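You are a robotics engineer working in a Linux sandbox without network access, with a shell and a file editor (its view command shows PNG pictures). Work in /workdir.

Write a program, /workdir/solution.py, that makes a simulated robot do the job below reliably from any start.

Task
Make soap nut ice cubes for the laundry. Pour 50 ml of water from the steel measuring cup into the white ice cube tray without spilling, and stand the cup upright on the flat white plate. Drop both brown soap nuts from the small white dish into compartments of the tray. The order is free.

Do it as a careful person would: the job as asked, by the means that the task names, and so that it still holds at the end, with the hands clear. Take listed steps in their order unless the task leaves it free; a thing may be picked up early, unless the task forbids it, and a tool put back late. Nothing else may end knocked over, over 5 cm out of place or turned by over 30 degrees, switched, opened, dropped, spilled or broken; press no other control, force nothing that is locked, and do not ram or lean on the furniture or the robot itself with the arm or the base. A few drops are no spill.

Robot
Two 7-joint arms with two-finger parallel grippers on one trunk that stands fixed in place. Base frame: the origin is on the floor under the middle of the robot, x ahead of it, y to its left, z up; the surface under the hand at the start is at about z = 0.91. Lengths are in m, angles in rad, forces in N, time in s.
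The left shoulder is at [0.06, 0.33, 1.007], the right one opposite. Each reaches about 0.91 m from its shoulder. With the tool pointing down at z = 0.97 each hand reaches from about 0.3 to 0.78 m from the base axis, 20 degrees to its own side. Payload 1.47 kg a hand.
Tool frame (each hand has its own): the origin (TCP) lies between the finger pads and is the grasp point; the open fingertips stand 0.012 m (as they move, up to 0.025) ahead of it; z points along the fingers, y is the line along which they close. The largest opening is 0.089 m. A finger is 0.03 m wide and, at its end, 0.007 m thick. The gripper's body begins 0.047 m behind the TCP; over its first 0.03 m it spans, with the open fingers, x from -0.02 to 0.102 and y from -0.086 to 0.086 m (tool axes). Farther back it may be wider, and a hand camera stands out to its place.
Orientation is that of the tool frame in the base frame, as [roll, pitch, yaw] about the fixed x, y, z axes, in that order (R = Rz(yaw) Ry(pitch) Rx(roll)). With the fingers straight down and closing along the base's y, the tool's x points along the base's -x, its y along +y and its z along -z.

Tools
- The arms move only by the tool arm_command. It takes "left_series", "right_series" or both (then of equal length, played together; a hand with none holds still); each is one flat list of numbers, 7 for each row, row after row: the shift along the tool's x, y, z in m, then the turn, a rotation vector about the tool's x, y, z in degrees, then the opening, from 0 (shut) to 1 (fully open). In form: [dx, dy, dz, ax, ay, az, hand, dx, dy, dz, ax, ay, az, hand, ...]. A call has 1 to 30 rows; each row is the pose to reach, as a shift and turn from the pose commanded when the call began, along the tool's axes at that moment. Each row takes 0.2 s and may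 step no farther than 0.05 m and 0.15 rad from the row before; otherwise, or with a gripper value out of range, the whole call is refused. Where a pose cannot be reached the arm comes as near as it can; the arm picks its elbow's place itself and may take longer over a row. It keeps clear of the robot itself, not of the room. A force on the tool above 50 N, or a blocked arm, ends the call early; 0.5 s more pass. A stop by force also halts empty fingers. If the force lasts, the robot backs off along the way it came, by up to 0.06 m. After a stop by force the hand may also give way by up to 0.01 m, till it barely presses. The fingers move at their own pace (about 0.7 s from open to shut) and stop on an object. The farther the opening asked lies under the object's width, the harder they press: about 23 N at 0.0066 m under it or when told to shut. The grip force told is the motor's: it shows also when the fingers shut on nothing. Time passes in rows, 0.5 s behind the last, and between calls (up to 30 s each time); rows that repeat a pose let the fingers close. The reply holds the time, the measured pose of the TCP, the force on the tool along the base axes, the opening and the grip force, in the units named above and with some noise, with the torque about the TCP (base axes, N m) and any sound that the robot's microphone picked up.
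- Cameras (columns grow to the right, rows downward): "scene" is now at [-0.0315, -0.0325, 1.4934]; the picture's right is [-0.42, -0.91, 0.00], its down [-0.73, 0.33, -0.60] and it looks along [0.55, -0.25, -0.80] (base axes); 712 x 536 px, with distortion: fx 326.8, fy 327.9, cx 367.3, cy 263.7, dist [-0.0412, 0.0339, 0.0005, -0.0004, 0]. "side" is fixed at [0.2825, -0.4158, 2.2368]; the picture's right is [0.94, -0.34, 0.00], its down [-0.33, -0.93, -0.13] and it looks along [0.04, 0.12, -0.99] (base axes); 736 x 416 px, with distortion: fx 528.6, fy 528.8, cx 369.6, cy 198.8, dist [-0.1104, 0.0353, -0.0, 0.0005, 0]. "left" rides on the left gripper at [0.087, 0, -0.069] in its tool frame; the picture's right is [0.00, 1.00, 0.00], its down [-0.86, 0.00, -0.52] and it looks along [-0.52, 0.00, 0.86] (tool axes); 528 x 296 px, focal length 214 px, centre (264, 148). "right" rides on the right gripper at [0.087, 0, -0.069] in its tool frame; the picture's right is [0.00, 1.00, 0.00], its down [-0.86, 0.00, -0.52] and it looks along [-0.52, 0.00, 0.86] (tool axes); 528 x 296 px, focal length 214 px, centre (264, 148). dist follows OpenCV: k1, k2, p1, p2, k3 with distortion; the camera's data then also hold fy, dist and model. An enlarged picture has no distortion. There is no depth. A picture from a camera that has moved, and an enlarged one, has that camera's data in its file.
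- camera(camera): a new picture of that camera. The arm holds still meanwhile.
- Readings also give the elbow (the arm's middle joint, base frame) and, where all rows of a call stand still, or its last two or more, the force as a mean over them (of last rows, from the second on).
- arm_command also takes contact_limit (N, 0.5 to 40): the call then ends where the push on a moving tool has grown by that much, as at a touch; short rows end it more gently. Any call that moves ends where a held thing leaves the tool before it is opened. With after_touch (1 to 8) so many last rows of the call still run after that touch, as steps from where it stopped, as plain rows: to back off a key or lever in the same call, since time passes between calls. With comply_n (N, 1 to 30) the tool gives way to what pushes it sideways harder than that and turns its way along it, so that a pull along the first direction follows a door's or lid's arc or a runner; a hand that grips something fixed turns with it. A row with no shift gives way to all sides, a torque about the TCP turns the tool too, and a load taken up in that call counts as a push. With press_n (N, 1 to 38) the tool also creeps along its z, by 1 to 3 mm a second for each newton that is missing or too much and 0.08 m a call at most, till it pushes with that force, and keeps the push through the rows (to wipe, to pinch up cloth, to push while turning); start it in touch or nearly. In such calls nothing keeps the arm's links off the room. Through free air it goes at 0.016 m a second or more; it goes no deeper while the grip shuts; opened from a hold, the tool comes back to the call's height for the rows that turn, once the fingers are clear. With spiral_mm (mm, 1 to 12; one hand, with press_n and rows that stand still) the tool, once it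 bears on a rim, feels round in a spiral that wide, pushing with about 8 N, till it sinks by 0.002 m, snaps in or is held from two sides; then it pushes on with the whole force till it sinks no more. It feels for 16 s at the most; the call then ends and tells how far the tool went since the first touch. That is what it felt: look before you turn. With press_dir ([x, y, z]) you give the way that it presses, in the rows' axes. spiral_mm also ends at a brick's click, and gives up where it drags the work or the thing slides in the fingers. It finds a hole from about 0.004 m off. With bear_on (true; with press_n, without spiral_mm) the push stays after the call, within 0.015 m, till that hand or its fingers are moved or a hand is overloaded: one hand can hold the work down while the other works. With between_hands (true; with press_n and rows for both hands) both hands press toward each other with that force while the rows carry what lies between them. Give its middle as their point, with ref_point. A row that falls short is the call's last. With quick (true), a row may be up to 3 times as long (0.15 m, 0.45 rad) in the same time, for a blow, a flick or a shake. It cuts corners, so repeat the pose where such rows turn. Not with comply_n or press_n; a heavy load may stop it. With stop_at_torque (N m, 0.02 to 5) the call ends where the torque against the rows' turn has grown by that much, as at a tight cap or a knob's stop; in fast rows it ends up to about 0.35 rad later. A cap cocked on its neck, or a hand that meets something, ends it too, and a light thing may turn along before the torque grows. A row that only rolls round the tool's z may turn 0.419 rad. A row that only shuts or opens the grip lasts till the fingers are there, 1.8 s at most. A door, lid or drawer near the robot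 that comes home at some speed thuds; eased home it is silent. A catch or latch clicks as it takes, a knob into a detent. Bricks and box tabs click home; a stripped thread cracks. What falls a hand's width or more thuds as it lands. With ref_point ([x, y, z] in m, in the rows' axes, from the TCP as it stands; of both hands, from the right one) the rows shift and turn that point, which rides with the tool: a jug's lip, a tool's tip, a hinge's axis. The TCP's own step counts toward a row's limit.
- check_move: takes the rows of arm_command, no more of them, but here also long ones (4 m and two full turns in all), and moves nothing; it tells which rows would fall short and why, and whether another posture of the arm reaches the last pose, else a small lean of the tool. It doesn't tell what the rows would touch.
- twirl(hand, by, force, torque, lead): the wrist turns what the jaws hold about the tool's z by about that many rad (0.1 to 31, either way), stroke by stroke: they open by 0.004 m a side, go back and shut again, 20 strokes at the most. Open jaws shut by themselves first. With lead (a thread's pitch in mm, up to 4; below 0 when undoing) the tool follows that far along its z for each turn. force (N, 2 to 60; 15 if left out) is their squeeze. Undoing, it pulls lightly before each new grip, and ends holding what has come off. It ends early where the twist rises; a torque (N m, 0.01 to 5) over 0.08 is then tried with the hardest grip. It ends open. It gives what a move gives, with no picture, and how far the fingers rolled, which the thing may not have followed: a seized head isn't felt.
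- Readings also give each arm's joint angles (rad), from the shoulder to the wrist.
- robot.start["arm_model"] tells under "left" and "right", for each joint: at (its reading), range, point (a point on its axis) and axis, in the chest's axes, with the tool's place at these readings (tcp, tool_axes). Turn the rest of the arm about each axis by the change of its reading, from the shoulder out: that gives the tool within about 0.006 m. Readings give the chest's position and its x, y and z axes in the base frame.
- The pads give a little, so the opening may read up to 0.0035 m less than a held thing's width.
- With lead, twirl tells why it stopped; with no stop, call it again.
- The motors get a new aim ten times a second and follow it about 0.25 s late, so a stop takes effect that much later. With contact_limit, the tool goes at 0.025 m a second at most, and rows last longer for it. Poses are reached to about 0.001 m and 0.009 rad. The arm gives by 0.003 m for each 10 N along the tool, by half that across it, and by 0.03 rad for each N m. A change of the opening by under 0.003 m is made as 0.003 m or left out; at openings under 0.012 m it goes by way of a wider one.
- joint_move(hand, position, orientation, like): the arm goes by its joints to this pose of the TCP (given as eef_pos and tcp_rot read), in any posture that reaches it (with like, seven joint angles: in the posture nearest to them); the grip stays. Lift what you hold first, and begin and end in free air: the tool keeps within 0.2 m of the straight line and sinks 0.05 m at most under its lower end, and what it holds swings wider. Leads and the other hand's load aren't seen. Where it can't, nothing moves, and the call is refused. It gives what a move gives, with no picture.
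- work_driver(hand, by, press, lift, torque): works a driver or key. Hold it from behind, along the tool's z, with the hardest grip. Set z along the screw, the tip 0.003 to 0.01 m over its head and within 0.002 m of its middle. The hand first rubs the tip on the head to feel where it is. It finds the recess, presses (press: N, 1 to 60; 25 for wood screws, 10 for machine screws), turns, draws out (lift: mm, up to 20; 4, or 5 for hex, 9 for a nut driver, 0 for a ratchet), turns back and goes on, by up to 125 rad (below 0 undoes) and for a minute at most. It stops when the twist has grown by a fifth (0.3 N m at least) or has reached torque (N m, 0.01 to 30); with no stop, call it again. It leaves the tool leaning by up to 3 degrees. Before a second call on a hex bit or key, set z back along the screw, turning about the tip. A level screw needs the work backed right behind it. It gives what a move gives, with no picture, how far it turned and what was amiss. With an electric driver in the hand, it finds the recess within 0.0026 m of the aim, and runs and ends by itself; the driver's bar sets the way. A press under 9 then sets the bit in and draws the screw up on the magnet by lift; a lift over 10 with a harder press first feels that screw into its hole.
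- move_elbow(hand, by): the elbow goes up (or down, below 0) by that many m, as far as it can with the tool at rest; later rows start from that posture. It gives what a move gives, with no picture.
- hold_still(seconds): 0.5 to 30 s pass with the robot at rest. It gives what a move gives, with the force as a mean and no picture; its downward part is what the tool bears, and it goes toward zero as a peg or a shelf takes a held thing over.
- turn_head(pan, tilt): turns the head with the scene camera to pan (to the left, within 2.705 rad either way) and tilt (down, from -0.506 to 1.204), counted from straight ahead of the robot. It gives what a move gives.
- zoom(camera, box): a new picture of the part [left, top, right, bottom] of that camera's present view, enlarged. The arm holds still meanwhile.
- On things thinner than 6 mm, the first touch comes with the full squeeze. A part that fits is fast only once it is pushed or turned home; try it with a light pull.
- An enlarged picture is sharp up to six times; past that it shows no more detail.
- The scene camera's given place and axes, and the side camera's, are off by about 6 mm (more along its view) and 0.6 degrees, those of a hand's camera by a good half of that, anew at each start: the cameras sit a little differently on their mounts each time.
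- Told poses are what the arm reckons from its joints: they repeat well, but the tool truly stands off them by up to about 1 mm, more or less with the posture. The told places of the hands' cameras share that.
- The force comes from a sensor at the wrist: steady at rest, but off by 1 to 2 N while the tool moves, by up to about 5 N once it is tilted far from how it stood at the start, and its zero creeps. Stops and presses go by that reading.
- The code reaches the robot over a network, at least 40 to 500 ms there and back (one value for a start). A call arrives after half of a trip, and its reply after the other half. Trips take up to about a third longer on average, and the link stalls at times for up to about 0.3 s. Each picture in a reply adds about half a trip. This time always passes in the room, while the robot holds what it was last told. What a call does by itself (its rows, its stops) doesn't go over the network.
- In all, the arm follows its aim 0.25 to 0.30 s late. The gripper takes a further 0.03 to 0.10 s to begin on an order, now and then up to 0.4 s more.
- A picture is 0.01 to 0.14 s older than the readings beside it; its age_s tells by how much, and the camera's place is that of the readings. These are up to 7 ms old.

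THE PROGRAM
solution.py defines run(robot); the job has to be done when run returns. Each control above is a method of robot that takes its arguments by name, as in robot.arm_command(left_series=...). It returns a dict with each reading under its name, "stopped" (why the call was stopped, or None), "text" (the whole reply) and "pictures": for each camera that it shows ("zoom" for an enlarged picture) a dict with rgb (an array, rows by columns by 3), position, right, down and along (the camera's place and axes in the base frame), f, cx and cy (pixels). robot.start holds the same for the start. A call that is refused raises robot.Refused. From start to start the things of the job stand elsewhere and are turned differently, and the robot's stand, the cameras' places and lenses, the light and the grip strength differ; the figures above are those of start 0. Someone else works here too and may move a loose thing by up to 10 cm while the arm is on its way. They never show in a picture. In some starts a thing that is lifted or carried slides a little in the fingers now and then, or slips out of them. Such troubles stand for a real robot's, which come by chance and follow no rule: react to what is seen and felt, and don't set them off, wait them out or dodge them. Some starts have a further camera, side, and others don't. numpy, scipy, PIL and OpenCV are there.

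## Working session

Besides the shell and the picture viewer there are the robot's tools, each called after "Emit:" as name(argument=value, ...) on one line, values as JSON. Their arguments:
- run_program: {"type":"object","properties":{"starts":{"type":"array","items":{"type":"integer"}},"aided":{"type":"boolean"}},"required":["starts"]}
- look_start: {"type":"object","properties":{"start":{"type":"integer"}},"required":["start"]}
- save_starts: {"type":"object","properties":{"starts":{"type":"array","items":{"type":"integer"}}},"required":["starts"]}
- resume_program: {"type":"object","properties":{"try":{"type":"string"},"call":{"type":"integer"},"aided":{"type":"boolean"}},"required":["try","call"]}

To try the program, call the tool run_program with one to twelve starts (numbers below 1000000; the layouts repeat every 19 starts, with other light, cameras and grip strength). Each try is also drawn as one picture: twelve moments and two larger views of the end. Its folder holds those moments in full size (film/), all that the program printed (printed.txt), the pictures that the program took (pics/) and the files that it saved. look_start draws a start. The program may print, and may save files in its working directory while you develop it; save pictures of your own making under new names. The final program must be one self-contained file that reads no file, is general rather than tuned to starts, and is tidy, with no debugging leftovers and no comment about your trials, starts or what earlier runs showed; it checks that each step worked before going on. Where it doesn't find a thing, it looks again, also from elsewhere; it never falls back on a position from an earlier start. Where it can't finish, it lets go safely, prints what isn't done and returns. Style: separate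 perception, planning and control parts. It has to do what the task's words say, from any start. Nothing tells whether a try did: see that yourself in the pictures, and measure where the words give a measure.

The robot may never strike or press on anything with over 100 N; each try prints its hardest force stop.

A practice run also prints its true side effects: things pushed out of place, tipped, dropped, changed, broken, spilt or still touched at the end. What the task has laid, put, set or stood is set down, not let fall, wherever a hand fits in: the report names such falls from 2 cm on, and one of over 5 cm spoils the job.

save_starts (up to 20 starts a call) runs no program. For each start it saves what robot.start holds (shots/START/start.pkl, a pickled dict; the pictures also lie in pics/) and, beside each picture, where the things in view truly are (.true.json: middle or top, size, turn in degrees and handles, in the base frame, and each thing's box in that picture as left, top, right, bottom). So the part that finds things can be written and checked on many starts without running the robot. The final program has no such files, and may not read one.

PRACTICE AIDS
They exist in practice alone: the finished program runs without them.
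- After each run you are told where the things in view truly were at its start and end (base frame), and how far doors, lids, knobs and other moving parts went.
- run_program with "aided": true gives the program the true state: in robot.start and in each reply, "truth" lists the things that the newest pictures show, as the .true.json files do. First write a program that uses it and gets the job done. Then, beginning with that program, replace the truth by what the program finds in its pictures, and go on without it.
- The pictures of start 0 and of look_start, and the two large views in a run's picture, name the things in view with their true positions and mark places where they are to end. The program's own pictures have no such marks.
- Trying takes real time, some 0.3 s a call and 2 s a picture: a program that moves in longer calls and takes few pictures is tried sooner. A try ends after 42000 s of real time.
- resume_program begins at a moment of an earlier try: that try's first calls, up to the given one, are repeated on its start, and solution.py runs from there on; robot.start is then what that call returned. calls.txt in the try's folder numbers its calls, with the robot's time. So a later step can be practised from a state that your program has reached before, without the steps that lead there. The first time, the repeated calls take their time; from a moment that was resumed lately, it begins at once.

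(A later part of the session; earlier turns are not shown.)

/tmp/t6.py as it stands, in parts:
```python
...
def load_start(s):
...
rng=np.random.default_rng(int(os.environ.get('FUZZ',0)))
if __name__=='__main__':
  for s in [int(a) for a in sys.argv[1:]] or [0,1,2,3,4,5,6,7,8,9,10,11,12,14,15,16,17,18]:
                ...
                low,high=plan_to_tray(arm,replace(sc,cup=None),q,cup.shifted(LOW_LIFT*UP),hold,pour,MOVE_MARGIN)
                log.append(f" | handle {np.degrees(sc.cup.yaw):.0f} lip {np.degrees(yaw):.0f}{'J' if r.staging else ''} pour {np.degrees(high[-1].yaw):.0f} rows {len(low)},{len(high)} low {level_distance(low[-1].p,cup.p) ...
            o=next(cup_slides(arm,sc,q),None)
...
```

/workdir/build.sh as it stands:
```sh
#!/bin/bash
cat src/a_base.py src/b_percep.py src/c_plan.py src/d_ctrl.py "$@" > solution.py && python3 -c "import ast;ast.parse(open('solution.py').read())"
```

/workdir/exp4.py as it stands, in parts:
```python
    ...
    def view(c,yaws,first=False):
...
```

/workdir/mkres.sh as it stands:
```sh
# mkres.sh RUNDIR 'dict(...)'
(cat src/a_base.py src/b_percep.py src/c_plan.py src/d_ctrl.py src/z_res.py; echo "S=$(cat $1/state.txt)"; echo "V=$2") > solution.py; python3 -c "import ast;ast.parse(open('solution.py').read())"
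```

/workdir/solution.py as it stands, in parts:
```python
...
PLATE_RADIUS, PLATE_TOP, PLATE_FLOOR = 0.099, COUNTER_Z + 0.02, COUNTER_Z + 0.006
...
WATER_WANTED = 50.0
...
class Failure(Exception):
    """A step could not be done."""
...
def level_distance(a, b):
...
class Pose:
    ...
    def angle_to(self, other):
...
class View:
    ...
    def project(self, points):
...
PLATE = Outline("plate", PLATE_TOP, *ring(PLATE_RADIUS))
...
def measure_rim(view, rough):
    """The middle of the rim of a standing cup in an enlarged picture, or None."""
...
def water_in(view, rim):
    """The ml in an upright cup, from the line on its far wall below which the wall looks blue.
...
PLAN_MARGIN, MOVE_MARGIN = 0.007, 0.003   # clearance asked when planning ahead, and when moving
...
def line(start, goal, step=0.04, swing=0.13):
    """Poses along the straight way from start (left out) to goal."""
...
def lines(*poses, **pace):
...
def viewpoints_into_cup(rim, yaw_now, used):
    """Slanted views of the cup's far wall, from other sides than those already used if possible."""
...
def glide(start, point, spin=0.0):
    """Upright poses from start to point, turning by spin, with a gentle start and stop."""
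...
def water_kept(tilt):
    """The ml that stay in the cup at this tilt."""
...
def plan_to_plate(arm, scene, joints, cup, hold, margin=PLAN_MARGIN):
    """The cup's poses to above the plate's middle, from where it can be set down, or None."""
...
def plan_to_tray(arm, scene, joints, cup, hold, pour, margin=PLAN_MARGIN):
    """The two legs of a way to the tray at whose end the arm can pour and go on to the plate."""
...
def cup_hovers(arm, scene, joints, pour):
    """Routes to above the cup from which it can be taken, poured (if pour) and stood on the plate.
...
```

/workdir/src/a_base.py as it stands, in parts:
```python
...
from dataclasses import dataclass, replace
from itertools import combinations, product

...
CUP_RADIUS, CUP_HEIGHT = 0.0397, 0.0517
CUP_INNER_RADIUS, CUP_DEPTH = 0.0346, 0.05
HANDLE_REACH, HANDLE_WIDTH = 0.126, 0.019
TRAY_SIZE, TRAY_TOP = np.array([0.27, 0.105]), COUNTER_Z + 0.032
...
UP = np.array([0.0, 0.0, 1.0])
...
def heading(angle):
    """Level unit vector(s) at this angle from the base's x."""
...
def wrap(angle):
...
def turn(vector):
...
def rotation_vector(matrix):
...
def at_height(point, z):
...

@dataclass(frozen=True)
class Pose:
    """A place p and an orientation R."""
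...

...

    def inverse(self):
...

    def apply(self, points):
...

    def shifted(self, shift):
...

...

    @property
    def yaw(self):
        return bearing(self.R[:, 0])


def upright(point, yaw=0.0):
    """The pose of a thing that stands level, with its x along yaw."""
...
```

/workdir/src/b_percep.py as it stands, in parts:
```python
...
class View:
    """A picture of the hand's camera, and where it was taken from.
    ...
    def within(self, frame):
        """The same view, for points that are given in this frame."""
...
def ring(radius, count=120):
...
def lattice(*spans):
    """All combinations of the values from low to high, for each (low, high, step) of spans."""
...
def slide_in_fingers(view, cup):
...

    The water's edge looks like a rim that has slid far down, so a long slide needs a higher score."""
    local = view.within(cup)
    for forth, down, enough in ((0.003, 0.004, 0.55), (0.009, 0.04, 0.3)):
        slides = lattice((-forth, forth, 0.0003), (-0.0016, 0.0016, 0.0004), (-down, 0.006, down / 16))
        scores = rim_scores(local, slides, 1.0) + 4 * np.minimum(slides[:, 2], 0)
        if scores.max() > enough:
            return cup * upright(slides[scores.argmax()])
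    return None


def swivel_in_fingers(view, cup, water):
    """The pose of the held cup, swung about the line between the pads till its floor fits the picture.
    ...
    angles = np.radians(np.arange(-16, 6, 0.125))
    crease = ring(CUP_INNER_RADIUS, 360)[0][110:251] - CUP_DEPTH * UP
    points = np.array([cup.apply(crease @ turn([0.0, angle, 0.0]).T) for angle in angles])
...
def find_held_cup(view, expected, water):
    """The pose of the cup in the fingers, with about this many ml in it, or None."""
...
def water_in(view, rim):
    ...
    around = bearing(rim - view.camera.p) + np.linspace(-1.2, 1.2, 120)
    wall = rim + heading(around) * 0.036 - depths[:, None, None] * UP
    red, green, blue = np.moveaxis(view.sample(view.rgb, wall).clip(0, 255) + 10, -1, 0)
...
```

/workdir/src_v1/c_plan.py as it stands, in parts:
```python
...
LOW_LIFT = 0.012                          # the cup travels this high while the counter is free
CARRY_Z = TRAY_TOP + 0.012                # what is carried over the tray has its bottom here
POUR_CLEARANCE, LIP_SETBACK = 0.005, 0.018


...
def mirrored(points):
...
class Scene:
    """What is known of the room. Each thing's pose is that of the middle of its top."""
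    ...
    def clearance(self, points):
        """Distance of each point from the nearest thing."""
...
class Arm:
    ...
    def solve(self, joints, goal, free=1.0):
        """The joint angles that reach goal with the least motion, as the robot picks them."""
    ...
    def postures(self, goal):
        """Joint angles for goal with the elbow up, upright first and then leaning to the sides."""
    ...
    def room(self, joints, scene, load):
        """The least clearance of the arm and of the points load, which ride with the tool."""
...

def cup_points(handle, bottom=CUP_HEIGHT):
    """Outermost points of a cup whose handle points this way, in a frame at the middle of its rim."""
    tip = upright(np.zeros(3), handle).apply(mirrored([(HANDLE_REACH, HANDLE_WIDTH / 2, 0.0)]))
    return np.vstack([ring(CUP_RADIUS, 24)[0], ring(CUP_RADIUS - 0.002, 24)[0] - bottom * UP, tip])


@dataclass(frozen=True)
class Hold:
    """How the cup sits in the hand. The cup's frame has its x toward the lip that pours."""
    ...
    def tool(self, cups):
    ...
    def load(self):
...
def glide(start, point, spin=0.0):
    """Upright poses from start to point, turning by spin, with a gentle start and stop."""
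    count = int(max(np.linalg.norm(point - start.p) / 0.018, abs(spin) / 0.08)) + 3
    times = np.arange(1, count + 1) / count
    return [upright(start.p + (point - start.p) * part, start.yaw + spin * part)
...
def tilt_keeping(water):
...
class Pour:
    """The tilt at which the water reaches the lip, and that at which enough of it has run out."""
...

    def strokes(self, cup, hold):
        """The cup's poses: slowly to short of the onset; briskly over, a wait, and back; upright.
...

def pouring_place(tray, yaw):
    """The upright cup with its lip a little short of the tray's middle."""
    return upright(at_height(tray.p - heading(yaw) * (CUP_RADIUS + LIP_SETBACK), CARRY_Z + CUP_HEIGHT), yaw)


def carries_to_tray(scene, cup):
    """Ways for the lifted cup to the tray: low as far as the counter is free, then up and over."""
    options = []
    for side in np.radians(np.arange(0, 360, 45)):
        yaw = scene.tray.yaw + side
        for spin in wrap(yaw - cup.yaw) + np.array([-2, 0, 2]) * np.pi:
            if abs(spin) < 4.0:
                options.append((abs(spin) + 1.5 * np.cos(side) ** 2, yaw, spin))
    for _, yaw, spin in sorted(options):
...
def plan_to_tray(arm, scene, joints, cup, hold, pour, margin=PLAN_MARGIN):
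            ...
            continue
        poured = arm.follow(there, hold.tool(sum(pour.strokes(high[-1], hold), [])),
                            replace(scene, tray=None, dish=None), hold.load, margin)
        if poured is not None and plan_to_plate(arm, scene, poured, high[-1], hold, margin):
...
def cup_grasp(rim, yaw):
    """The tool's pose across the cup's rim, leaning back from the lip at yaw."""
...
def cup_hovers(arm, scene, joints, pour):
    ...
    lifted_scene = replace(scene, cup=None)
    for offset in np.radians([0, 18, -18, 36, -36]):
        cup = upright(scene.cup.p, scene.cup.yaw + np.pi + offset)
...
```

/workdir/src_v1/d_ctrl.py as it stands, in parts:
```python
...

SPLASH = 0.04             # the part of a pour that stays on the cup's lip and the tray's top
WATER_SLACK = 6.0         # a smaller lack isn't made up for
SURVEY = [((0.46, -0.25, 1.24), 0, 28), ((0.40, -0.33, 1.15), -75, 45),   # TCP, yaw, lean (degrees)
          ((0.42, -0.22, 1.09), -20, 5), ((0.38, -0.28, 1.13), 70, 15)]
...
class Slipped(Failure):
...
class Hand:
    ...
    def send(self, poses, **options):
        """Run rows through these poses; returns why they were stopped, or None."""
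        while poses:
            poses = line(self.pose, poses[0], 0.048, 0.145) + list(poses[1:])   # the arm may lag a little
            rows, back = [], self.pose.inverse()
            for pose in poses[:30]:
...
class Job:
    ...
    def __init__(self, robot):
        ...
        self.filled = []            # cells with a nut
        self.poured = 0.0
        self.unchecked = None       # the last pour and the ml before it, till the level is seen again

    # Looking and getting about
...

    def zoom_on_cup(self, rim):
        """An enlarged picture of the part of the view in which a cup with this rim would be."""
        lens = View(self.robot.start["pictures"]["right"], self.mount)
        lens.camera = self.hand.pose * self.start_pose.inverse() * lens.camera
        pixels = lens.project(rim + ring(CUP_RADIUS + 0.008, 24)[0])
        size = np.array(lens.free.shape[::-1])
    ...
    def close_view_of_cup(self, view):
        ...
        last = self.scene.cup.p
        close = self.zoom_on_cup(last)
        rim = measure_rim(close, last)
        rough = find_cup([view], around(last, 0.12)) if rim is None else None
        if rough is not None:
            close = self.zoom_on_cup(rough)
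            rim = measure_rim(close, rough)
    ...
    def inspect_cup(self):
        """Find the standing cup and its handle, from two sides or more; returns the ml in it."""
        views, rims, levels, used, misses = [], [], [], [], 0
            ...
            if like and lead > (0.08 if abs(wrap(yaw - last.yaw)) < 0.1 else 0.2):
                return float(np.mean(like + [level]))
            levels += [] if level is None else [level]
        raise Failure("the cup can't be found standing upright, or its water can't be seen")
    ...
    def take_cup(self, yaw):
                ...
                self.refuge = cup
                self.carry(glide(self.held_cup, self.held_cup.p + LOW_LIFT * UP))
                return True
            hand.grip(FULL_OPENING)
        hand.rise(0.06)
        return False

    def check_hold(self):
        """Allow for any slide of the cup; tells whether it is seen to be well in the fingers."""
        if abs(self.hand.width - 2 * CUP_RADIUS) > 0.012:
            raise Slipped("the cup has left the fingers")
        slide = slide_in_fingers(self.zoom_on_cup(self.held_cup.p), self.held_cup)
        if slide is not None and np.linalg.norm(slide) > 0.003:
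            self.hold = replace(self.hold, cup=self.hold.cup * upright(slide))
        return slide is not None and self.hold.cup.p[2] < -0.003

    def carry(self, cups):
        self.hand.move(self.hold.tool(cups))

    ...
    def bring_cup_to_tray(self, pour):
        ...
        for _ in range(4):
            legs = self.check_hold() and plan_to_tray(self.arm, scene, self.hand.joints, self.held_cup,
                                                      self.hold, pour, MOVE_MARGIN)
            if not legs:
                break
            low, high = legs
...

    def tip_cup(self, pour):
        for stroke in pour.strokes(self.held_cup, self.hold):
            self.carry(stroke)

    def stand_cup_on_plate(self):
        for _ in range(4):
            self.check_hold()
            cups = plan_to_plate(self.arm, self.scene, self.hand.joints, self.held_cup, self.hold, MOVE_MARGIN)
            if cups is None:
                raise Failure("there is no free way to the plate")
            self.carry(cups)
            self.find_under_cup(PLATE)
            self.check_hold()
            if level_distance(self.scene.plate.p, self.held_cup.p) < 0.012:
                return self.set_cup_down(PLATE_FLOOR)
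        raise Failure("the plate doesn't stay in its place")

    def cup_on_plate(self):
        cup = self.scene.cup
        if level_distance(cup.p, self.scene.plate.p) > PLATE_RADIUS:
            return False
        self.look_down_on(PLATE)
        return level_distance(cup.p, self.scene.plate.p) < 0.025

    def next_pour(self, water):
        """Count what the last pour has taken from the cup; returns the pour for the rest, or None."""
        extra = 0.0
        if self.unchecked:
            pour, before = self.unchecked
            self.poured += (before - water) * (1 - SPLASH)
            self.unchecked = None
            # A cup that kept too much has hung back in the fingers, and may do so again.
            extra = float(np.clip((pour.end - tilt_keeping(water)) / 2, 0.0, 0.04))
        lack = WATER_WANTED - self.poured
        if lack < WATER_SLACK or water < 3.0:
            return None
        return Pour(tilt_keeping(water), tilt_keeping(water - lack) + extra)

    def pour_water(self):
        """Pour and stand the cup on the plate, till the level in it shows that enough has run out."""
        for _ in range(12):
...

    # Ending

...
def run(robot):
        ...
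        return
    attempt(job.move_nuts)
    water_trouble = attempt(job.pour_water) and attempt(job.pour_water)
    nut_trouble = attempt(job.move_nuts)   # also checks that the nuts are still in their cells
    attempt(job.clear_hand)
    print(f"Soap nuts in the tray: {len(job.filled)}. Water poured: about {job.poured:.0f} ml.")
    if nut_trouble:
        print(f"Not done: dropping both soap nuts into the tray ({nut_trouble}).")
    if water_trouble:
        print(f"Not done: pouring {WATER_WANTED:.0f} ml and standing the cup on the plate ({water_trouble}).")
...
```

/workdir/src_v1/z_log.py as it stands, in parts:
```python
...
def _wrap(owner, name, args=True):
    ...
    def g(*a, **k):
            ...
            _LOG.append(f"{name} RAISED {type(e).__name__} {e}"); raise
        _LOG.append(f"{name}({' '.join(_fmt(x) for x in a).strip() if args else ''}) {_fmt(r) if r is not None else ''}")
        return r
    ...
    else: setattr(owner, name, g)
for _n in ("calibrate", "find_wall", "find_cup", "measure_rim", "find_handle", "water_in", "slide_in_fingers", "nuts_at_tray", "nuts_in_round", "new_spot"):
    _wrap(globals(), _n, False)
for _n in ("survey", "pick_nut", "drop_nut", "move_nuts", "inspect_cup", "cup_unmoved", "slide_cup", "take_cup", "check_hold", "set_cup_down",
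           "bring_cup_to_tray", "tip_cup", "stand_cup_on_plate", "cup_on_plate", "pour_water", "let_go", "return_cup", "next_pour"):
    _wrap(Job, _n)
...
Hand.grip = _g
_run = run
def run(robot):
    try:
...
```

```bash
cd /workdir && python3 - <<'E'
p='src/b_percep.py'; s=open(p).read()
old=s[s.index('    local = view.within(cup)'):s.index('def swivel_in_fingers')]
new='''    local = view.within(cup)
    for forth, down, step, enough in ((0.003, 0.004, 0.0005, 0.45), (0.009, 0.04, 0.001, 0.3)):
        slides = lattice((-forth, forth, 0.0003), (-0.0012, 0.0012, 0.0006), (-down, 0.004, step))
        scores = rim_scores(local, slides, 1.0) + 4 * np.minimum(slides[:, 2], 0)
        if scores.max() > enough:
            return cup * upright(slides[scores.argmax()])
    return None


'''
s=s.replace(old,new)
s=s.replace("crease = ring(CUP_INNER_RADIUS, 360)[0][110:251] - CUP_DEPTH * UP","crease = CUP_WALL_RADIUS * heading(np.radians(np.arange(110, 251))) - CUP_DEPTH * UP")
s=s.replace("wall = rim + heading(around) * 0.036 -","wall = rim + heading(around) * CUP_WALL_RADIUS -")
open(p,'w').write(s)
p='src/a_base.py'; s=open(p).read()
s=s.replace("CUP_INNER_RADIUS, CUP_DEPTH = 0.0346, 0.05\n","CUP_WALL_RADIUS, CUP_DEPTH = 0.036, 0.05\nCUP_INNER_RADIUS = 0.0346                 # of a cylinder that holds as much as the cup\n")
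open(p,'w').write(s)
E
cat > /tmp/h4.py <<'E'
exec(open('/workdir/dev.py').read())
H=pickle.load(open('held.pkl','rb'))
W={'015_start142':(82,31,50),'015_start161':(85,29,50),'015_start180':(80,22,50),'015_start199':(95,39,50),'015_start218':(88,30,50),'015_start237':(84,31,50),'016_start1008':(99,53,95),'016_start1010':(92,45,101),'016_start1016':(100,66,81),'022_start1008':(99,45,102),'018_start1016':(100,60,0),'019_start1016':(100,56,0),'011_start0':(90,40,105),'011_start9':(90,40,85),'011_start10':(90,40,115),'011_start12':(90,40,90),'011_start17':(90,40,110)}
seen={}
_rs=rim_scores; SC=[]
def rim_scores(*a):
    r=_rs(*a); SC.append(r.max()); return r
for f in H: seen.setdefault(f.split('/')[1],[]).append(f)
for d,fs in seen.items():
    out=[]
    for f in fs:
        j,m,cup=H[f]; v=View(j,m); a,b,n=W[d]; w=a if int(f[-12:-9])<n else b; SC.clear()
        t=time.process_time(); c=find_held_cup(v,cup,w); t=time.process_time()-t
        if c is None: out.append('None'); continue
        r=cup.inverse()*c; out.append(f"{np.degrees(rotation_vector(r.R)[1]):.1f}({SC[0]:.2f})")
    print(d,*out,f'{t:.2f}s')
E
python3 /tmp/h4.py
```

```text
016_start1008 -0.7(0.78) -0.6(0.83) -1.1(0.85) -1.2(0.75) -0.7(0.74) 0.09s
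016_start1010 -0.5(0.81) -0.6(0.77) -0.6(0.69) -1.1(0.61) -0.9(0.65) 0.09s
016_start1016 -0.5(0.81) -0.9(0.83) -1.1(0.85) -8.8(0.66) -8.6(0.56) -1.5(0.66) -1.6(0.77) -5.0(0.73) -7.1(0.62) 0.09s
011_start0 -0.4(0.95) -0.5(0.91) -0.2(0.95) -0.6(0.91) -1.0(0.77) -0.8(0.85) 0.09s
011_start9 -0.5(0.72) -0.9(0.78) -0.2(0.78) -0.6(0.78) -1.6(0.72) -1.4(0.70) -1.5(0.70) -1.5(0.72) -4.1(0.65) -4.4(0.62) 0.09s
011_start10 -0.5(0.72) -0.5(0.67) -0.5(0.69) -0.7(0.68) -1.1(0.64) -0.7(0.56) -1.1(0.52) -1.0(0.56) -0.4(0.58) 0.10s
011_start12 -1.1(0.86) -1.2(0.83) -1.0(0.85) -1.4(0.83) -2.2(0.75) -2.0(0.75) 0.09s
011_start17 -1.4(0.82) -1.4(0.87) -1.2(0.83) -1.7(0.73) 1.4(0.74) -1.7(0.75) -1.6(0.72) -1.5(0.74) -1.9(0.71) -3.0(0.70) -3.2(0.72) -3.4(0.68) -3.4(0.68) -3.4(0.70) 0.09s
015_start142 -1.1(0.84) -0.9(0.85) -1.2(0.87) -1.1(0.88) -1.2(0.88) -1.6(0.79) -1.5(0.78) 0.09s
015_start161 -0.6(0.67) -0.6(0.69) -1.2(0.68) -1.1(0.68) -1.2(0.68) -1.2(0.61) -1.4(0.61) 0.10s
015_start180 -0.7(0.69) -0.6(0.68) -1.1(0.63) -1.1(0.60) -1.1(0.61) -1.2(0.59) -1.2(0.58) 0.09s
015_start199 -0.6(0.77) -0.6(0.63) -1.0(0.67) -0.9(0.67) -1.0(0.66) -0.7(0.59) -1.1(0.62) 0.09s
015_start218 -1.8(0.84) -1.0(0.69) -1.4(0.71) -1.4(0.73) -1.4(0.71) -5.9(0.56) -5.8(0.57) 0.09s
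015_start237 -0.4(0.71) -0.5(0.74) -0.5(0.75) -0.5(0.74) -0.5(0.73) -1.1(0.70) -0.9(0.71) 0.10s
022_start1008 -0.8(0.83) -0.9(0.49) -1.0(0.83) -1.0(0.84) 0.09s
019_start1016 -1.4(0.70) -1.5(0.70) 0.09s
018_start1016 -8.5(0.65) -8.5(0.65) 0.09s
```

```bash
cd /workdir && python3 - <<'E'
def sub(p,pairs):
    s=open(p).read()
    for a,b in pairs:
        if isinstance(a,tuple): a=s[s.index(a[0]):s.index(a[1])]
        assert s.count(a)==1,(s.count(a),a)
        s=s.replace(a,b)
    open(p,'w').write(s)
sub('src/a_base.py',[("CUP_WALL_RADIUS, CUP_DEPTH = 0.036, 0.05\n","CUP_WALL_RADIUS, CUP_FLOOR_RADIUS, CUP_DEPTH = 0.036, 0.0353, 0.05\n")])
sub('src/b_percep.py',[("crease = CUP_WALL_RADIUS","crease = CUP_FLOOR_RADIUS")])
sub('src/c_plan.py',[
("POUR_CLEARANCE, LIP_SETBACK = 0.005, 0.018\n","POUR_CLEARANCE, LIP_SETBACK = 0.004, 0.028\nFACET = 2 * np.pi / 14                    # the rim's flat faces, on which the pads hold best\n"),
(("def cup_points(","@dataclass(frozen=True)\nclass Hold"),'''def cup_points(handle, bottom=CUP_HEIGHT):
    """Outermost points of a cup whose handle points this way, in a frame at the middle of its rim."""
    tip = upright(np.zeros(3), handle).apply(mirrored([(HANDLE_REACH, HANDLE_WIDTH / 2, 0.0)]))
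    wall = [ring(CUP_RADIUS - 0.0017, 24)[0] - depth * UP for depth in np.linspace(0.004, bottom, 13)]
    return np.vstack([ring(CUP_RADIUS, 24)[0], *wall, tip])


'''),
('''    @property
    def load(self):''','''    @cached_property
    def load(self):'''),
("    count = int(max(np.linalg.norm(point - start.p) / 0.018, abs(spin) / 0.08)) + 3\n",
 "    steps = max(np.linalg.norm(point - start.p) / 0.026, abs(spin) / 0.09)\n    count = int(steps) + (3 if steps > 0.15 else 1)\n"),
(("    def strokes(self, cup, hold):","def pouring_place"),'''    def strokes(self, scene, cup, hold):
        """The cup's poses: slowly to short of the onset, briskly to the end, and back to upright.

        A brisk stream splashes less than a trickle."""
        def ramp(start, stop, pace):
            return list(np.linspace(start, stop, int(abs(stop - start) / pace) + 2)[1:])

        ready = max(self.onset - 0.24, 0.05)
        tilts = (ramp(0.0, ready, 0.065) + [ready] * 2, ramp(ready, self.end, 0.135),
                 ramp(self.end, 0.0, 0.135)[:-1])
        to_ready, over, back = ([tipped(scene, cup, hold, tilt) for tilt in stroke] for stroke in tilts)
        return to_ready, over, back + [cup]


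def tipped(scene, cup, hold, tilt):
    """The upright cup tipped about its lip, and lowered as far as what is under it allows."""
    R = cup.R @ turn([0.0, tilt, 0.0])
    pose = Pose(cup.apply([CUP_RADIUS, 0, 0]) - R[:, 0] * CUP_RADIUS, R)
    points, fall = hold.tool([pose])[0].apply(hold.load), 0.0
    for _ in range(10):
        fall += max(scene.clearance(points - fall * UP).min() - POUR_CLEARANCE, 0.0)
    return pose.shifted(-fall * UP)


'''),
("abs(spin) + 1.5 * np.cos(side) ** 2","abs(spin) + 6.0 * np.cos(side) ** 2"),
('''    """Ways for the lifted cup to the tray: low as far as the counter is free, then up and over."""''',
 '''    """Ways for the lifted cup to the tray: low as far as the counter is free, then up and over.

    Those to a long side come first, for there the lip can get lowest."""'''),
('''sum(pour.strokes(high[-1], hold), [])),
                            replace(scene, tray=None, dish=None), hold.load, margin)''',
 '''sum(pour.strokes(scene, high[-1], hold), [])),
                            Scene(scene.wall, scene.back), hold.load, margin)'''),
("for offset in np.radians([0, 18, -18, 36, -36]):","for offset in FACET * np.array([0, 1, -1, 2, -2]):"),
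])
sub('src/a_base.py',[("from itertools import","from functools import cached_property\nfrom itertools import")])
E
python3 /tmp/t6.py
```

```text
0 ---- -J-0----30- V-0--40 slide 0.000 -120J lean 0 V--20--60 | handle 170 lip 16 pour 45 rows 8,12 low 0.07 1s
1 J--- -J-0JJ--30J V-40-80 | handle 174 lip -6 pour 37 rows 11,14 low 0.08 0s
2 J--- --J0----30- VJ0-40 | handle -128 lip 26 pour 41 rows 5,13 low 0.06 0s
3 J--- -J-0----30- VJ60-100 slide 0.064 75 lean 0 V-100-60 | handle 91 lip -89 pour -127 rows 10,17 low 0.08 1s
4 -J-J -J-0----30- VJ60-100 slide 0.055 0 lean 0 V-120J160 | handle 120 lip -60J pour -0 rows 14,15 low 0.11 1s
5 J--- --J0----30- V-0J40 | handle -163 lip -9 pour 0 rows 7,15 low 0.12 0s
6 ---- -J-0----30- VJ20-60 | handle -7 lip -161J pour 1 rows 34,14 low 0.12 0s
7 -J-J -J-0----30- VJ60-100 slide 0.064 15 lean 0 V-100-60 | handle 96 lip -84 pour -2 rows 18,15 low 0.15 1s
8 J--- ---0--J-30- V-0--40 | handle -41 lip -170 pour 0 rows 35,14 low 0.04 0s
9 ---- J--0----30- V-0-40 | handle -148 lip 58J pour -171 rows 28,15 low 0.05 0s
10 J--- ---0-J--30- VJ60-100 slide 0.064 0J lean 0 VJ140J-180 | handle 142 lip -38 pour 7 rows 11,14 low 0.16 1s
11 J--- --J0----30- V-0-40 | handle 171 lip -9 pour -3 rows 4,15 low 0.03 0s
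12 -J-J -J-0JJ--30- VJ0--40 | handle -107 lip 47 pour 0 rows 12,14 low 0.06 0s
14 -J-J -J-0----30- VJ0-40 | handle 171 lip -9 pour -15 rows 7,15 low 0.12 0s
15 ---- ---0-J--30- V-0-40 | handle -129 lip 51J pour 0 rows 12,14 low 0.01 0s
16 J--- -J-0----30- VJ60-100 slide 0.054 0J lean 0 V--180J140 | handle 172 lip -8 pour 7 rows 6,15 low 0.08 1s
17 J--- -J-0----30- V-0-40 | handle -38 lip -167J pour 6 rows 36,15 low 0.02 0s
18 J--- -J-0J-J-30J V-0-40 | handle 93 lip -87 pour -9 rows 18,15 low 0.13 0s
```

```bash
cd /workdir && sed -i 's/for offset in FACET \* np.array(\[0, 1, -1, 2, -2\]):/for offset in (0.0, FACET, -FACET):/' src/c_plan.py && sed -i 's/pour {np.degrees(high\[-1\].yaw):.0f}/pour {np.degrees(high[-1].yaw):.0f} rel {np.degrees(wrap(high[-1].yaw-sc.tray.yaw)):.0f}/' /tmp/t6.py && python3 /tmp/t6.py | sed 's/^\([0-9]*\) [^V]*/\1 /'; for k in 1 2 3; do FUZZ=$k python3 /tmp/t6.py | grep -v "rel -\?90" | cut -c1-200; done
```

```text
0 V-0--40 slide 0.000 -120J lean 0 V--20--60 | handle 170 lip 16 pour 45 rel 135 rows 8,12 low 0.07 1s
1 V-40-80 | handle 174 lip -6 pour 37 rel 135 rows 11,14 low 0.08 0s
2 VJ0-40 | handle -128 lip 26 pour 41 rel -45 rows 5,13 low 0.06 0s
3 VJ60-100 slide 0.064 75 lean 0 V-100-60 | handle 91 lip -89 pour -127 rel -45 rows 10,17 low 0.08 1s
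4 VJ60-100 slide 0.055 0 lean 0 V-120J160 | handle 120 lip -60J pour -0 rel 90 rows 14,15 low 0.11 1s
5 V-0J40 | handle -163 lip -9 pour 0 rel 90 rows 7,15 low 0.12 0s
6 VJ20-60 | handle -7 lip -161J pour 1 rel 90 rows 34,14 low 0.12 0s
7 VJ60-100 slide 0.064 15 lean 0 V-100-60 | handle 96 lip -84 pour -2 rel 90 rows 18,15 low 0.15 1s
8 V-0--40 slide 0.000 135 lean 0 V-100-140 | handle 94 lip -86J pour 0 rel 90 rows 19,14 low 0.04 1s
9 V-0-40 | handle -148 lip 58J pour -171 rel 90 rows 28,15 low 0.05 0s
10 VJ60-100 slide 0.064 0J lean 0 VJ140J-180 | handle 142 lip -38 pour 7 rel -90 rows 11,14 low 0.16 1s
11 V-0-40 | handle 171 lip -9 pour -3 rel 90 rows 4,15 low 0.03 0s
12 VJ0--40 | handle -107 lip 47 pour 0 rel 90 rows 12,14 low 0.06 0s
14 VJ0-40 | handle 171 lip -9 pour -15 rel 90 rows 7,15 low 0.12 0s
15 V-0-40 | handle -129 lip 51J pour 0 rel 90 rows 12,14 low 0.01 0s
16 VJ60-100 slide 0.054 0J lean 0 V--180J140 | handle 172 lip -8 pour 7 rel 90 rows 6,15 low 0.08 1s
17 V-0-40 slide 0.000 135J lean 26 V-100-140 | handle 97 lip -83J pour 6 rel -90 rows 20,15 low 0.02 1s
18 V-0-40 | handle 93 lip -87 pour -9 rel 90 rows 18,15 low 0.13 0s
0 0.35,0.169,-75 ---- -J-0----30- VJ0--40 | handle -75 lip 130J pour 135 rel -135 rows 4,12 low 0.05 0s
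1 0.33,0.159,160 J--- -J-0JJ--30J V-40-0 | handle 160 lip 6 pour 37 rel 135 rows 8,13 low 0.01 0s
2 0.35,0.149,-135 J--- --J0----30- V-0--40 | handle -135 lip 20J pour 41 rel -45 rows 7,13 low 0.06 0s
3 0.30,0.087,33 J--- -J-0----30- VJ20-60 | handle 33 lip -147J pour -127 rel -45 rows 7,17 low 0.10 0s
11 0.37,0.182,-168 J--- --J0----30- V-0--40 | handle -168 lip 12J pour 42 rel 135 rows 8,13 low 0.05 0s
0 0.29,0.195,-48 ---- -J-0----30- V-0--40 | handle -48 lip 132J pour 135 rel -135 rows 3,13 low 0.03 0s
1 0.39,0.121,159 J--- -J-0JJ--30J V-40-80 | handle 159 lip -21 pour -53 rel 45 rows 9,17 low 0.06 0s
2 0.37,0.086,-152 J--- --J0----30- VJ20-60 slide 0.024 -30J lean 48 V--180J140 | handle 178 lip -2 pour 41 rel -45 rows 11,13 low 0.11 1s
3 0.31,0.136,28 J--- -J-0----30- V-0--40 | handle 28 lip -152 pour -127 rel -45 rows 7,17 low 0.06 0s
7 0.30,0.088,87 -J-J -J-0----30- VJ20-60 | handle 87 lip -93 pour -137 rel -45 rows 11,16 low 0.17 0s
0 0.34,0.175,-49 ---- -J-0----30- V-0--40 | handle -49 lip 131J pour 135 rel -135 rows 4,13 low 0.04 0s
2 0.34,0.143,-112 J--- --J0----30- VJ0-40 slide 0.000 -75 lean 0 V-0--40 | handle 173 lip -7 pour -49 rel -135 rows 11,16 low 0.07 1s
3 0.33,0.083,17 J--- -J-0----30- VJ20-60 | handle 17 lip -137J pour -127 rel -45 rows 7,16 low 0.11 0s
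17 0.33,0.149,-48 J--- -J-0----30- V-0-40 slide 0.000 -135J lean 0 V-0--40 | handle 177 lip -3 pour -39 rel -135 rows 9,16 low 0.00 1s
```

```bash
cd /workdir && cat > /tmp/t20.py <<'E'
exec(open('/tmp/t6.py').read().split("if __name__")[0])
for s in [0,1,2,3,4,5,6,7,8,9,10,11,12,14,15,16,17,18]:
    st,T,arm,sc=load_start(s); sc2=replace(sc,cup=None)
    out=[]
    for side in (90,-90):
        yaw=sc.tray.yaw+np.radians(side); cup=pouring_place(sc.tray,yaw); g=cup_grasp(cup.p,cup.yaw); hold=Hold(g.inverse()*cup,np.pi)
        for q in list(arm.postures(g))[:1]:
            why='ok'; lo=9
            for c in sum(Pour(tilt_keeping(85),tilt_keeping(25)).strokes(sc2,cup,hold),[]):
                q=arm.solve(q,hold.tool([c])[0])
                if q is None: why='unreach'; break
                m=np.minimum(q-arm.limits[:,0],arm.limits[:,1]-q)
                if m.min()<lo: lo=m.min(); why=f'J{m.argmin()+1} {lo:.2f} at tilt {np.degrees(np.arccos(min(c.R[2,2],1))):.0f}'
            out.append(f'{np.degrees(wrap(yaw)):.0f}: {why}')
    print(s,np.round(sc.tray.p[:2],2)*100,out)
print(arm.limits)
E
python3 /tmp/t20.py
```

```text
0 [ 35. -20.] ['0: J4 0.22 at tilt 0', '-180: J7 0.16 at tilt 0']
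1 [ 31. -24.] ['-8: J4 0.19 at tilt 0', '172: J7 0.16 at tilt 0']
2 [ 31. -26.] ['176: J7 0.10 at tilt 0', '-4: J4 0.16 at tilt 0']
3 [ 35. -22.] ['8: J4 0.15 at tilt 0', '-172: J7 0.04 at tilt 0']
4 [ 36. -26.] ['0: J4 0.15 at tilt 0', '-180: J7 0.05 at tilt 0']
5 [ 35. -20.] ['0: J4 0.22 at tilt 0', '-180: J7 0.16 at tilt 0']
6 [ 37. -21.] ['1: J4 0.21 at tilt 0', '-179: J7 0.12 at tilt 0']
7 [ 31. -21.] ['-2: J4 0.21 at tilt 0', '178: J7 0.18 at tilt 0']
8 [ 40. -25.] ['0: J4 0.20 at tilt 0', '-180: J7 0.05 at tilt 0']
9 [38.  0.] ['-171: J7 0.37 at tilt 0', '9: J4 0.63 at tilt 0']
10 [ 37. -21.] ['-173: J7 0.06 at tilt 0', '7: J4 0.19 at tilt 0']
11 [ 30. -23.] ['-3: J4 0.18 at tilt 0', '177: J7 0.14 at tilt 0']
12 [ 40. -15.] ['0: J4 0.37 at tilt 0', '-180: J7 0.22 at tilt 0']
14 [ 33. -25.] ['-15: J4 0.24 at tilt 0', '165: J7 0.22 at tilt 0']
15 [ 45. -20.] ['0: J4 0.36 at tilt 0', '-180: J7 0.12 at tilt 0']
16 [ 36. -23.] ['7: J4 0.15 at tilt 0', '-173: J7 0.02 at tilt 0']
17 [ 35. -26.] ['-174: J7 -0.02 at tilt 0', '6: J4 0.12 at tilt 0']
18 [ 34. -11.] ['-9: J4 0.48 at tilt 0', '171: J7 0.41 at tilt 0']
[[-3.1  3.1]
 [-2.   2.1]
 [-3.1  3.1]
 [-0.1  3.2]
 [-3.1  3.1]
 [-1.7  3.1]
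 [-3.1  3.1]]
```

```bash
cd /workdir && cat > /tmp/t21.py <<'E'
src=open('/tmp/t6.py').read()
src=src.replace("                log.append(f\" | handle","""                for lo_,hi_ in list(carries_to_tray(replace(sc,cup=None),cup.shifted(LOW_LIFT*UP)))[:3]:
                    qq=q; worst=(9,); room=(9,)
                    for nm,leg in (('low',lo_),('high',hi_)):
                        for i,t in enumerate(hold.tool(leg)):
                            if qq is None: break
                            qq=arm.solve(qq,t)
                            if qq is None: break
                            m=np.minimum(qq-arm.limits[:,0],arm.limits[:,1]-qq); worst=min(worst,(round(m.min(),2),m.argmin()+1,nm,i,len(leg))); room=min(room,(round(arm.room(qq,replace(sc,cup=None),hold.load),4),nm,i))
                    print('   ',round(np.degrees(hi_[-1].yaw)),worst,room,np.round(lo_[-1].p,2)*100,qq)
                log.append(f" | handle""")
exec(src)
E
python3 /tmp/t21.py 0 1 2 3 | sed 's/np\.[a-z]*64//g'
```

```text
    0 ((0.06), (4), 'low', 5, 6) ((-0.0155), 'high', 13) [ 30. -40.  97.] [-0.3 -1.7  0.7  2.9  0.8  1.4 -0.1]
    180 ((-0.16), (7), 'high', 0, 15) ((-0.0067), 'low', 14) [ 33. -40.  97.] [ 0.5  0.1 -0.3  1.8  0.2  1.7 -2.9]
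    -180 ((0.09), (4), 'low', 10, 40) ((0.0112), 'low', 3) [ 33. -40.  97.] [-1.8 -1.3  1.2  1.7  0.9  2.3  2.5]
0 ---- -J-0----30- V-0--40 slide 0.000 -120J lean 0 V--20--60 | handle 170 lip 16 pour 45 rel 135 rows 8,12 low 0.07 1s
    -8 ((0.12), (4), 'high', 9, 15) ((-0.0236), 'high', 14) [ 35. -44.  97.] [ 0.  -1.8  0.6  3.   0.5  1.4  0.3]
    172 ((-0.23), (7), 'low', 36, 37) ((-0.0469), 'low', 17) [ 39. -43.  97.] [ 1.  -0.1 -0.9  2.   0.1  1.7 -2.8]
    172 ((0.27), (7), 'high', 12, 13) ((0.0111), 'low', 4) [ 39. -43.  97.] [-1.6 -0.8  1.3  2.   0.6  2.   2.8]
1 J--- -J-0JJ--30J V-40-80 | handle 174 lip -6 pour 37 rel 135 rows 11,14 low 0.08 1s
    -4 ((0.12), (2), 'high', 13, 15) ((-0.0666), 'high', 14) [ 35. -46.  97.] [-0.1 -1.9  0.5  3.   0.5  1.5  0. ]
    176 ((-0.29), (7), 'low', 31, 32) ((-0.0122), 'low', 12) [ 38. -45.  97.] [ 0.6 -0.1 -0.5  2.   0.1  1.7 -2.9]
    41 ((0.17), (4), 'high', 11, 13) ((0.0112), 'low', 1) [ 35. -46.  97.] [-0.3 -1.5 -0.1  3.   0.3  1.4 -1. ]
2 J--- --J0----30- VJ0-40 | handle -128 lip 26 pour 41 rel -45 rows 5,13 low 0.06 0s
    -172 ((0.13), (7), 'high', 14, 15) ((0.0112), 'low', 1) [ 33. -42.  97.] [-1.7 -0.5  1.7  1.8  0.4  1.8  2.9]
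    8 ((0.05), (4), 'low', 11, 21) ((0.0112), 'low', 2) [ 29. -42.  97.] [ 0.3 -1.5  0.3  3.   0.2  1.1  0.2]
    -127 ((0.31), (4), 'low', 0, 10) ((0.0111), 'low', 1) [ 32. -42.  97.] [-1.2 -0.6  1.5  1.9  0.3  1.7  2.4]
3 J--- -J-0----30- VJ60-100 slide 0.064 75 lean 0 V-100-60 | handle 91 lip -89 pour -127 rel -45 rows 10,17 low 0.08 1s
```

```bash
cd /workdir && cat > /tmp/sub.py <<'E'
def sub(p,pairs):
    s=open(p).read()
    for a,b in pairs:
        if isinstance(a,tuple): a=s[s.index(a[0]):s.index(a[1],s.index(a[0]))]
        assert s.count(a)==1,(s.count(a),a)
        s=s.replace(a,b)
    open(p,'w').write(s)
E
python3 - <<'E'
exec(open('/tmp/sub.py').read())
sub('/workdir/src/c_plan.py',[
("np.radians(np.arange(0, 360, 45)):\n        yaw = scene.tray.yaw","np.radians(np.arange(0, 360, 15)):\n        yaw = scene.tray.yaw"),
(("def pouring_place","def carries_to_tray"),'''def pouring_place(tray, yaw):
    """The upright cup with its lip over the nearer row of cells, pointing at the tray's middle."""
    setback = LIP_SETBACK / max(abs(np.sin(yaw - tray.yaw)), 0.7)
    return upright(at_height(tray.p - heading(yaw) * (CUP_RADIUS + setback), CARRY_Z + CUP_HEIGHT), yaw)


'''),
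("abs(spin) + 6.0 * np.cos(side) ** 2","abs(spin) + 5.0 * abs(np.cos(side))"),
])
E
python3 /tmp/t6.py | sed 's/^\([0-9]*\) [^|]*/\1 /'
```

```text
0 | handle 170 lip 16 pour 15 rel 105 rows 5,13 low 0.06 1s
1 | handle 174 lip -6 pour -23 rel 75 rows 6,16 low 0.08 0s
2 | handle -128 lip 26 pour 41 rel -45 rows 5,13 low 0.07 1s
3 | handle 91 lip -89 pour -157 rel -75 rows 16,16 low 0.09 1s
4 | handle 120 lip -60J pour -0 rel 90 rows 14,15 low 0.11 1s
5 | handle -163 lip -9 pour 0 rel 90 rows 7,15 low 0.12 0s
6 | handle -7 lip -161J pour 1 rel 90 rows 34,14 low 0.12 0s
7 | handle 96 lip -84 pour -2 rel 90 rows 18,15 low 0.15 1s
8 | handle 94 lip -86J pour 0 rel 90 rows 19,14 low 0.04 1s
9 | handle -148 lip 58J pour -171 rel 90 rows 28,15 low 0.05 1s
10 | handle 142 lip -38 pour 7 rel -90 rows 11,14 low 0.16 1s
11 | handle 171 lip -9 pour -3 rel 90 rows 4,15 low 0.03 0s
12 | handle -107 lip 47 pour 0 rel 90 rows 12,14 low 0.06 0s
14 | handle 171 lip -9 pour -15 rel 90 rows 7,15 low 0.12 0s
15 | handle -129 lip 51J pour 0 rel 90 rows 12,14 low 0.01 0s
16 | handle 172 lip -8 pour 7 rel 90 rows 6,15 low 0.08 1s
17 | handle 97 lip -83J pour 6 rel -90 rows 20,15 low 0.02 1s
18 | handle 93 lip -87 pour -9 rel 90 rows 18,15 low 0.13 0s
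```

```bash
cd /workdir && python3 - <<'E'
exec(open('/tmp/sub.py').read())
sub('/workdir/src/d_ctrl.py',[
(("SPLASH = 0.04","SURVEY = ["),'''HELD_BACK = 5.0           # ml by which a brisk pour falls short of what the tilt would let out
WATER_SLACK = 7.0         # a smaller lack isn't made up for
'''),
('''        while poses:
            poses = line(self.pose, poses[0], 0.048, 0.145) + list(poses[1:])   # the arm may lag a little
''','''        while poses:
            poses = lines(self.pose, *poses, step=0.048, swing=0.145)
'''),
('''        self.poured = 0.0
        self.unchecked = None       # the last pour and the ml before it, till the level is seen again
''','''        self.water = 0.0            # ml in the cup
        self.fill = None            # ml in the cup before the pouring began
'''),
('''    def zoom_on_cup(self, rim):
        """An enlarged picture of the part of the view in which a cup with this rim would be."""''',
'''    def zoom_on_cup(self, cup):
        """An enlarged picture of the part of the view in which a cup at this pose would be."""'''),
("lens.project(rim + ring(CUP_RADIUS + 0.008, 24)[0])","lens.project(cup.apply(ring(CUP_RADIUS + 0.008, 24)[0]))"),
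('''    @property
    def held_cup(self):''','''    @property
    def poured(self):
        return 0.0 if self.fill is None else self.fill - self.water

    @property
    def held_cup(self):'''),
("        close = self.zoom_on_cup(last)\n","        close = self.zoom_on_cup(self.scene.cup)\n"),
("close = self.zoom_on_cup(rough)","close = self.zoom_on_cup(upright(rough))"),
('''"""Find the standing cup and its handle, from two sides or more; returns the ml in it."""''','''"""Find the standing cup, its handle and the water in it, from two sides or more."""'''),
("                return float(np.mean(like + [level]))\n","                self.water = float(np.mean(like + [level]))\n                return\n"),
('''                self.carry(glide(self.held_cup, self.held_cup.p + LOW_LIFT * UP))
                return True
''','''                self.carry(glide(self.held_cup, self.held_cup.p + LOW_LIFT * UP))
                if self.check_hold():
                    return True
                self.return_cup()
                return False
'''),
(("    def check_hold(self):","    def carry(self, cups):"),'''    def check_hold(self):
        """Note how the cup sits in the fingers; tells whether it is seen to sit well."""
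        if abs(self.hand.width - 2 * CUP_RADIUS) > 0.012:
            raise Slipped("the cup has left the fingers")
        expected = self.hand.pose * self.hold.cup
        cup = find_held_cup(self.zoom_on_cup(expected), expected, self.water)
        if cup is not None:
            self.hold = Hold(self.hand.pose.inverse() * cup, self.hold.handle)
        return cup is not None and self.hold.cup.p[2] < -0.003

'''),
('''            legs = self.check_hold() and plan_to_tray(self.arm, scene, self.hand.joints, self.held_cup,
                                                      self.hold, pour, MOVE_MARGIN)
            if not legs:
''','''            legs = plan_to_tray(self.arm, scene, self.hand.joints, self.held_cup, self.hold, pour, MOVE_MARGIN)
            if legs is None:
'''),
(("    def tip_cup(self, pour):","    # Ending"),'''    def tip_cup(self, pour):
        """Pour and right the cup. If it swings back in the fingers, the hand tips that much farther."""
        place = self.held_cup
        to_ready, over, _ = pour.strokes(self.scene, place, self.hold)
        self.carry(to_ready)
        self.fill = self.fill or self.water
        self.water = water_kept(pour.end) + HELD_BACK / 2
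        self.carry(over)
        for _ in range(3):
            before = self.hold.cup
            if not self.check_hold() or self.hold.cup.angle_to(before) < np.radians(1.8):
                break
            self.carry([tipped(self.scene, place, self.hold, pour.end)])
        self.carry(pour.strokes(self.scene, place, self.hold)[2])

    def stand_cup_on_plate(self):
        for _ in range(4):
            cups = plan_to_plate(self.arm, self.scene, self.hand.joints, self.held_cup, self.hold, MOVE_MARGIN)
            if cups is None:
                raise Failure("there is no free way to the plate")
            self.carry(cups)
            self.find_under_cup(PLATE)
            self.check_hold()
            if level_distance(self.scene.plate.p, self.held_cup.p) < 0.012:
                return self.set_cup_down(PLATE_FLOOR)
        raise Failure("the plate doesn't stay in its place")

    def cup_as_expected(self):
        """One view of the cup just set down: whether it stands there with the water that it should have."""
        cup = self.scene.cup
        self.reach(viewpoints_into_cup(cup.p, self.hand.pose.yaw, []))
        for _ in range(3):   # the water may still be rocking
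            view = self.zoom_on_cup(cup)
            rim = measure_rim(view, cup.p)
            level = None if rim is None else water_in(view, rim)
            if level is not None and abs(level - self.water) < WATER_SLACK:
                self.scene.cup, self.water = upright(rim, cup.yaw), level
                return True
        return False

    def cup_on_plate(self):
        cup = self.scene.cup
        if level_distance(cup.p, self.scene.plate.p) > PLATE_RADIUS:
            return False
        if not self.update(PLATE, self.look()):
            self.look_down_on(PLATE)
        return level_distance(cup.p, self.scene.plate.p) < 0.025

    def next_pour(self):
        """The pour for what the tray still lacks, or None."""
        lack = WATER_WANTED - self.poured
        if lack < WATER_SLACK or self.water < 3.0:
            return None
        return Pour(tilt_keeping(self.water), tilt_keeping(self.water - lack - HELD_BACK))

    def pour_water(self):
        """Pour and stand the cup on the plate, till the level in it shows that enough has run out."""
        for _ in range(12):
            self.inspect_cup()
            pour = self.next_pour()
            if pour is None and self.cup_on_plate():
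                return
            taken = self.take_first(cup_hovers(self.arm, self.scene, self.hand.joints, pour))
            try:
                if taken is None:
                    self.slide_cup()
                elif self.take_cup(taken[1]) and (pour is None or self.bring_cup_to_tray(pour)):
                    if pour:
                        self.tip_cup(pour)
                    self.stand_cup_on_plate()
                    if self.cup_as_expected() and self.next_pour() is None and self.cup_on_plate():
                        return
            except Slipped:
                self.let_go()
        raise Failure("the cup couldn't be poured and stood on the plate")

'''),
('''    attempt(job.move_nuts)
    water_trouble = attempt(job.pour_water) and attempt(job.pour_water)
    nut_trouble = attempt(job.move_nuts)   # also checks that the nuts are still in their cells
    attempt(job.clear_hand)
''','''    nut_trouble = attempt(job.move_nuts)
    water_trouble = attempt(job.pour_water) and attempt(job.pour_water)
    nut_trouble = nut_trouble and attempt(job.move_nuts)
    if nut_trouble or water_trouble:
        attempt(job.clear_hand)
'''),
])
sub('/workdir/src/z_log.py',[
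('"slide_in_fingers", ','"find_held_cup", '),
('"return_cup", "next_pour"','"return_cup", "next_pour", "cup_as_expected"'),
("_run = run\n",'''_ch = Job.check_hold
def _c(self):
    r = _ch(self); s = cup_grasp(np.zeros(3), 0.0) * self.hold.cup
    _LOG.append(f"   sits {np.round(s.p * 1000, 1).tolist()} pitch {np.degrees(rotation_vector(s.R)[1]):.1f} width {self.hand.width:.4f} water {self.water:.1f}"); return r
Job.check_hold = _c
_rd = Hand.read
def _r(self, reply):
    _N[0] = reply["time"]; return _rd(self, reply)
Hand.read = _r
_run = run
'''),
('''_LOG.append(f"{name}({' '.join''','''_LOG.append(f"{_N[0]:.1f} {name}({' '.join'''),
])
E
./build.sh src/z_log.py && awk 'length>120' solution.py | wc -l
```

```text
6
```

```bash
cd /workdir && ./build.sh src/z_log.py && grep -c "cup_as_expected\|find_held_cup\|HELD_BACK" solution.py; grep -n "unchecked\|SPLASH\|self.poured +=" solution.py; (python3 -m pyflakes solution.py 2>&1 | head); python3 -c "
import importlib.util
s=importlib.util.spec_from_file_location('s','solution.py'); m=importlib.util.module_from_spec(s); import sys; sys.modules['s']=m; s.loader.exec_module(m); print('ok')"
```

```text
9
python3.13: No module named pyflakes
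ok
```

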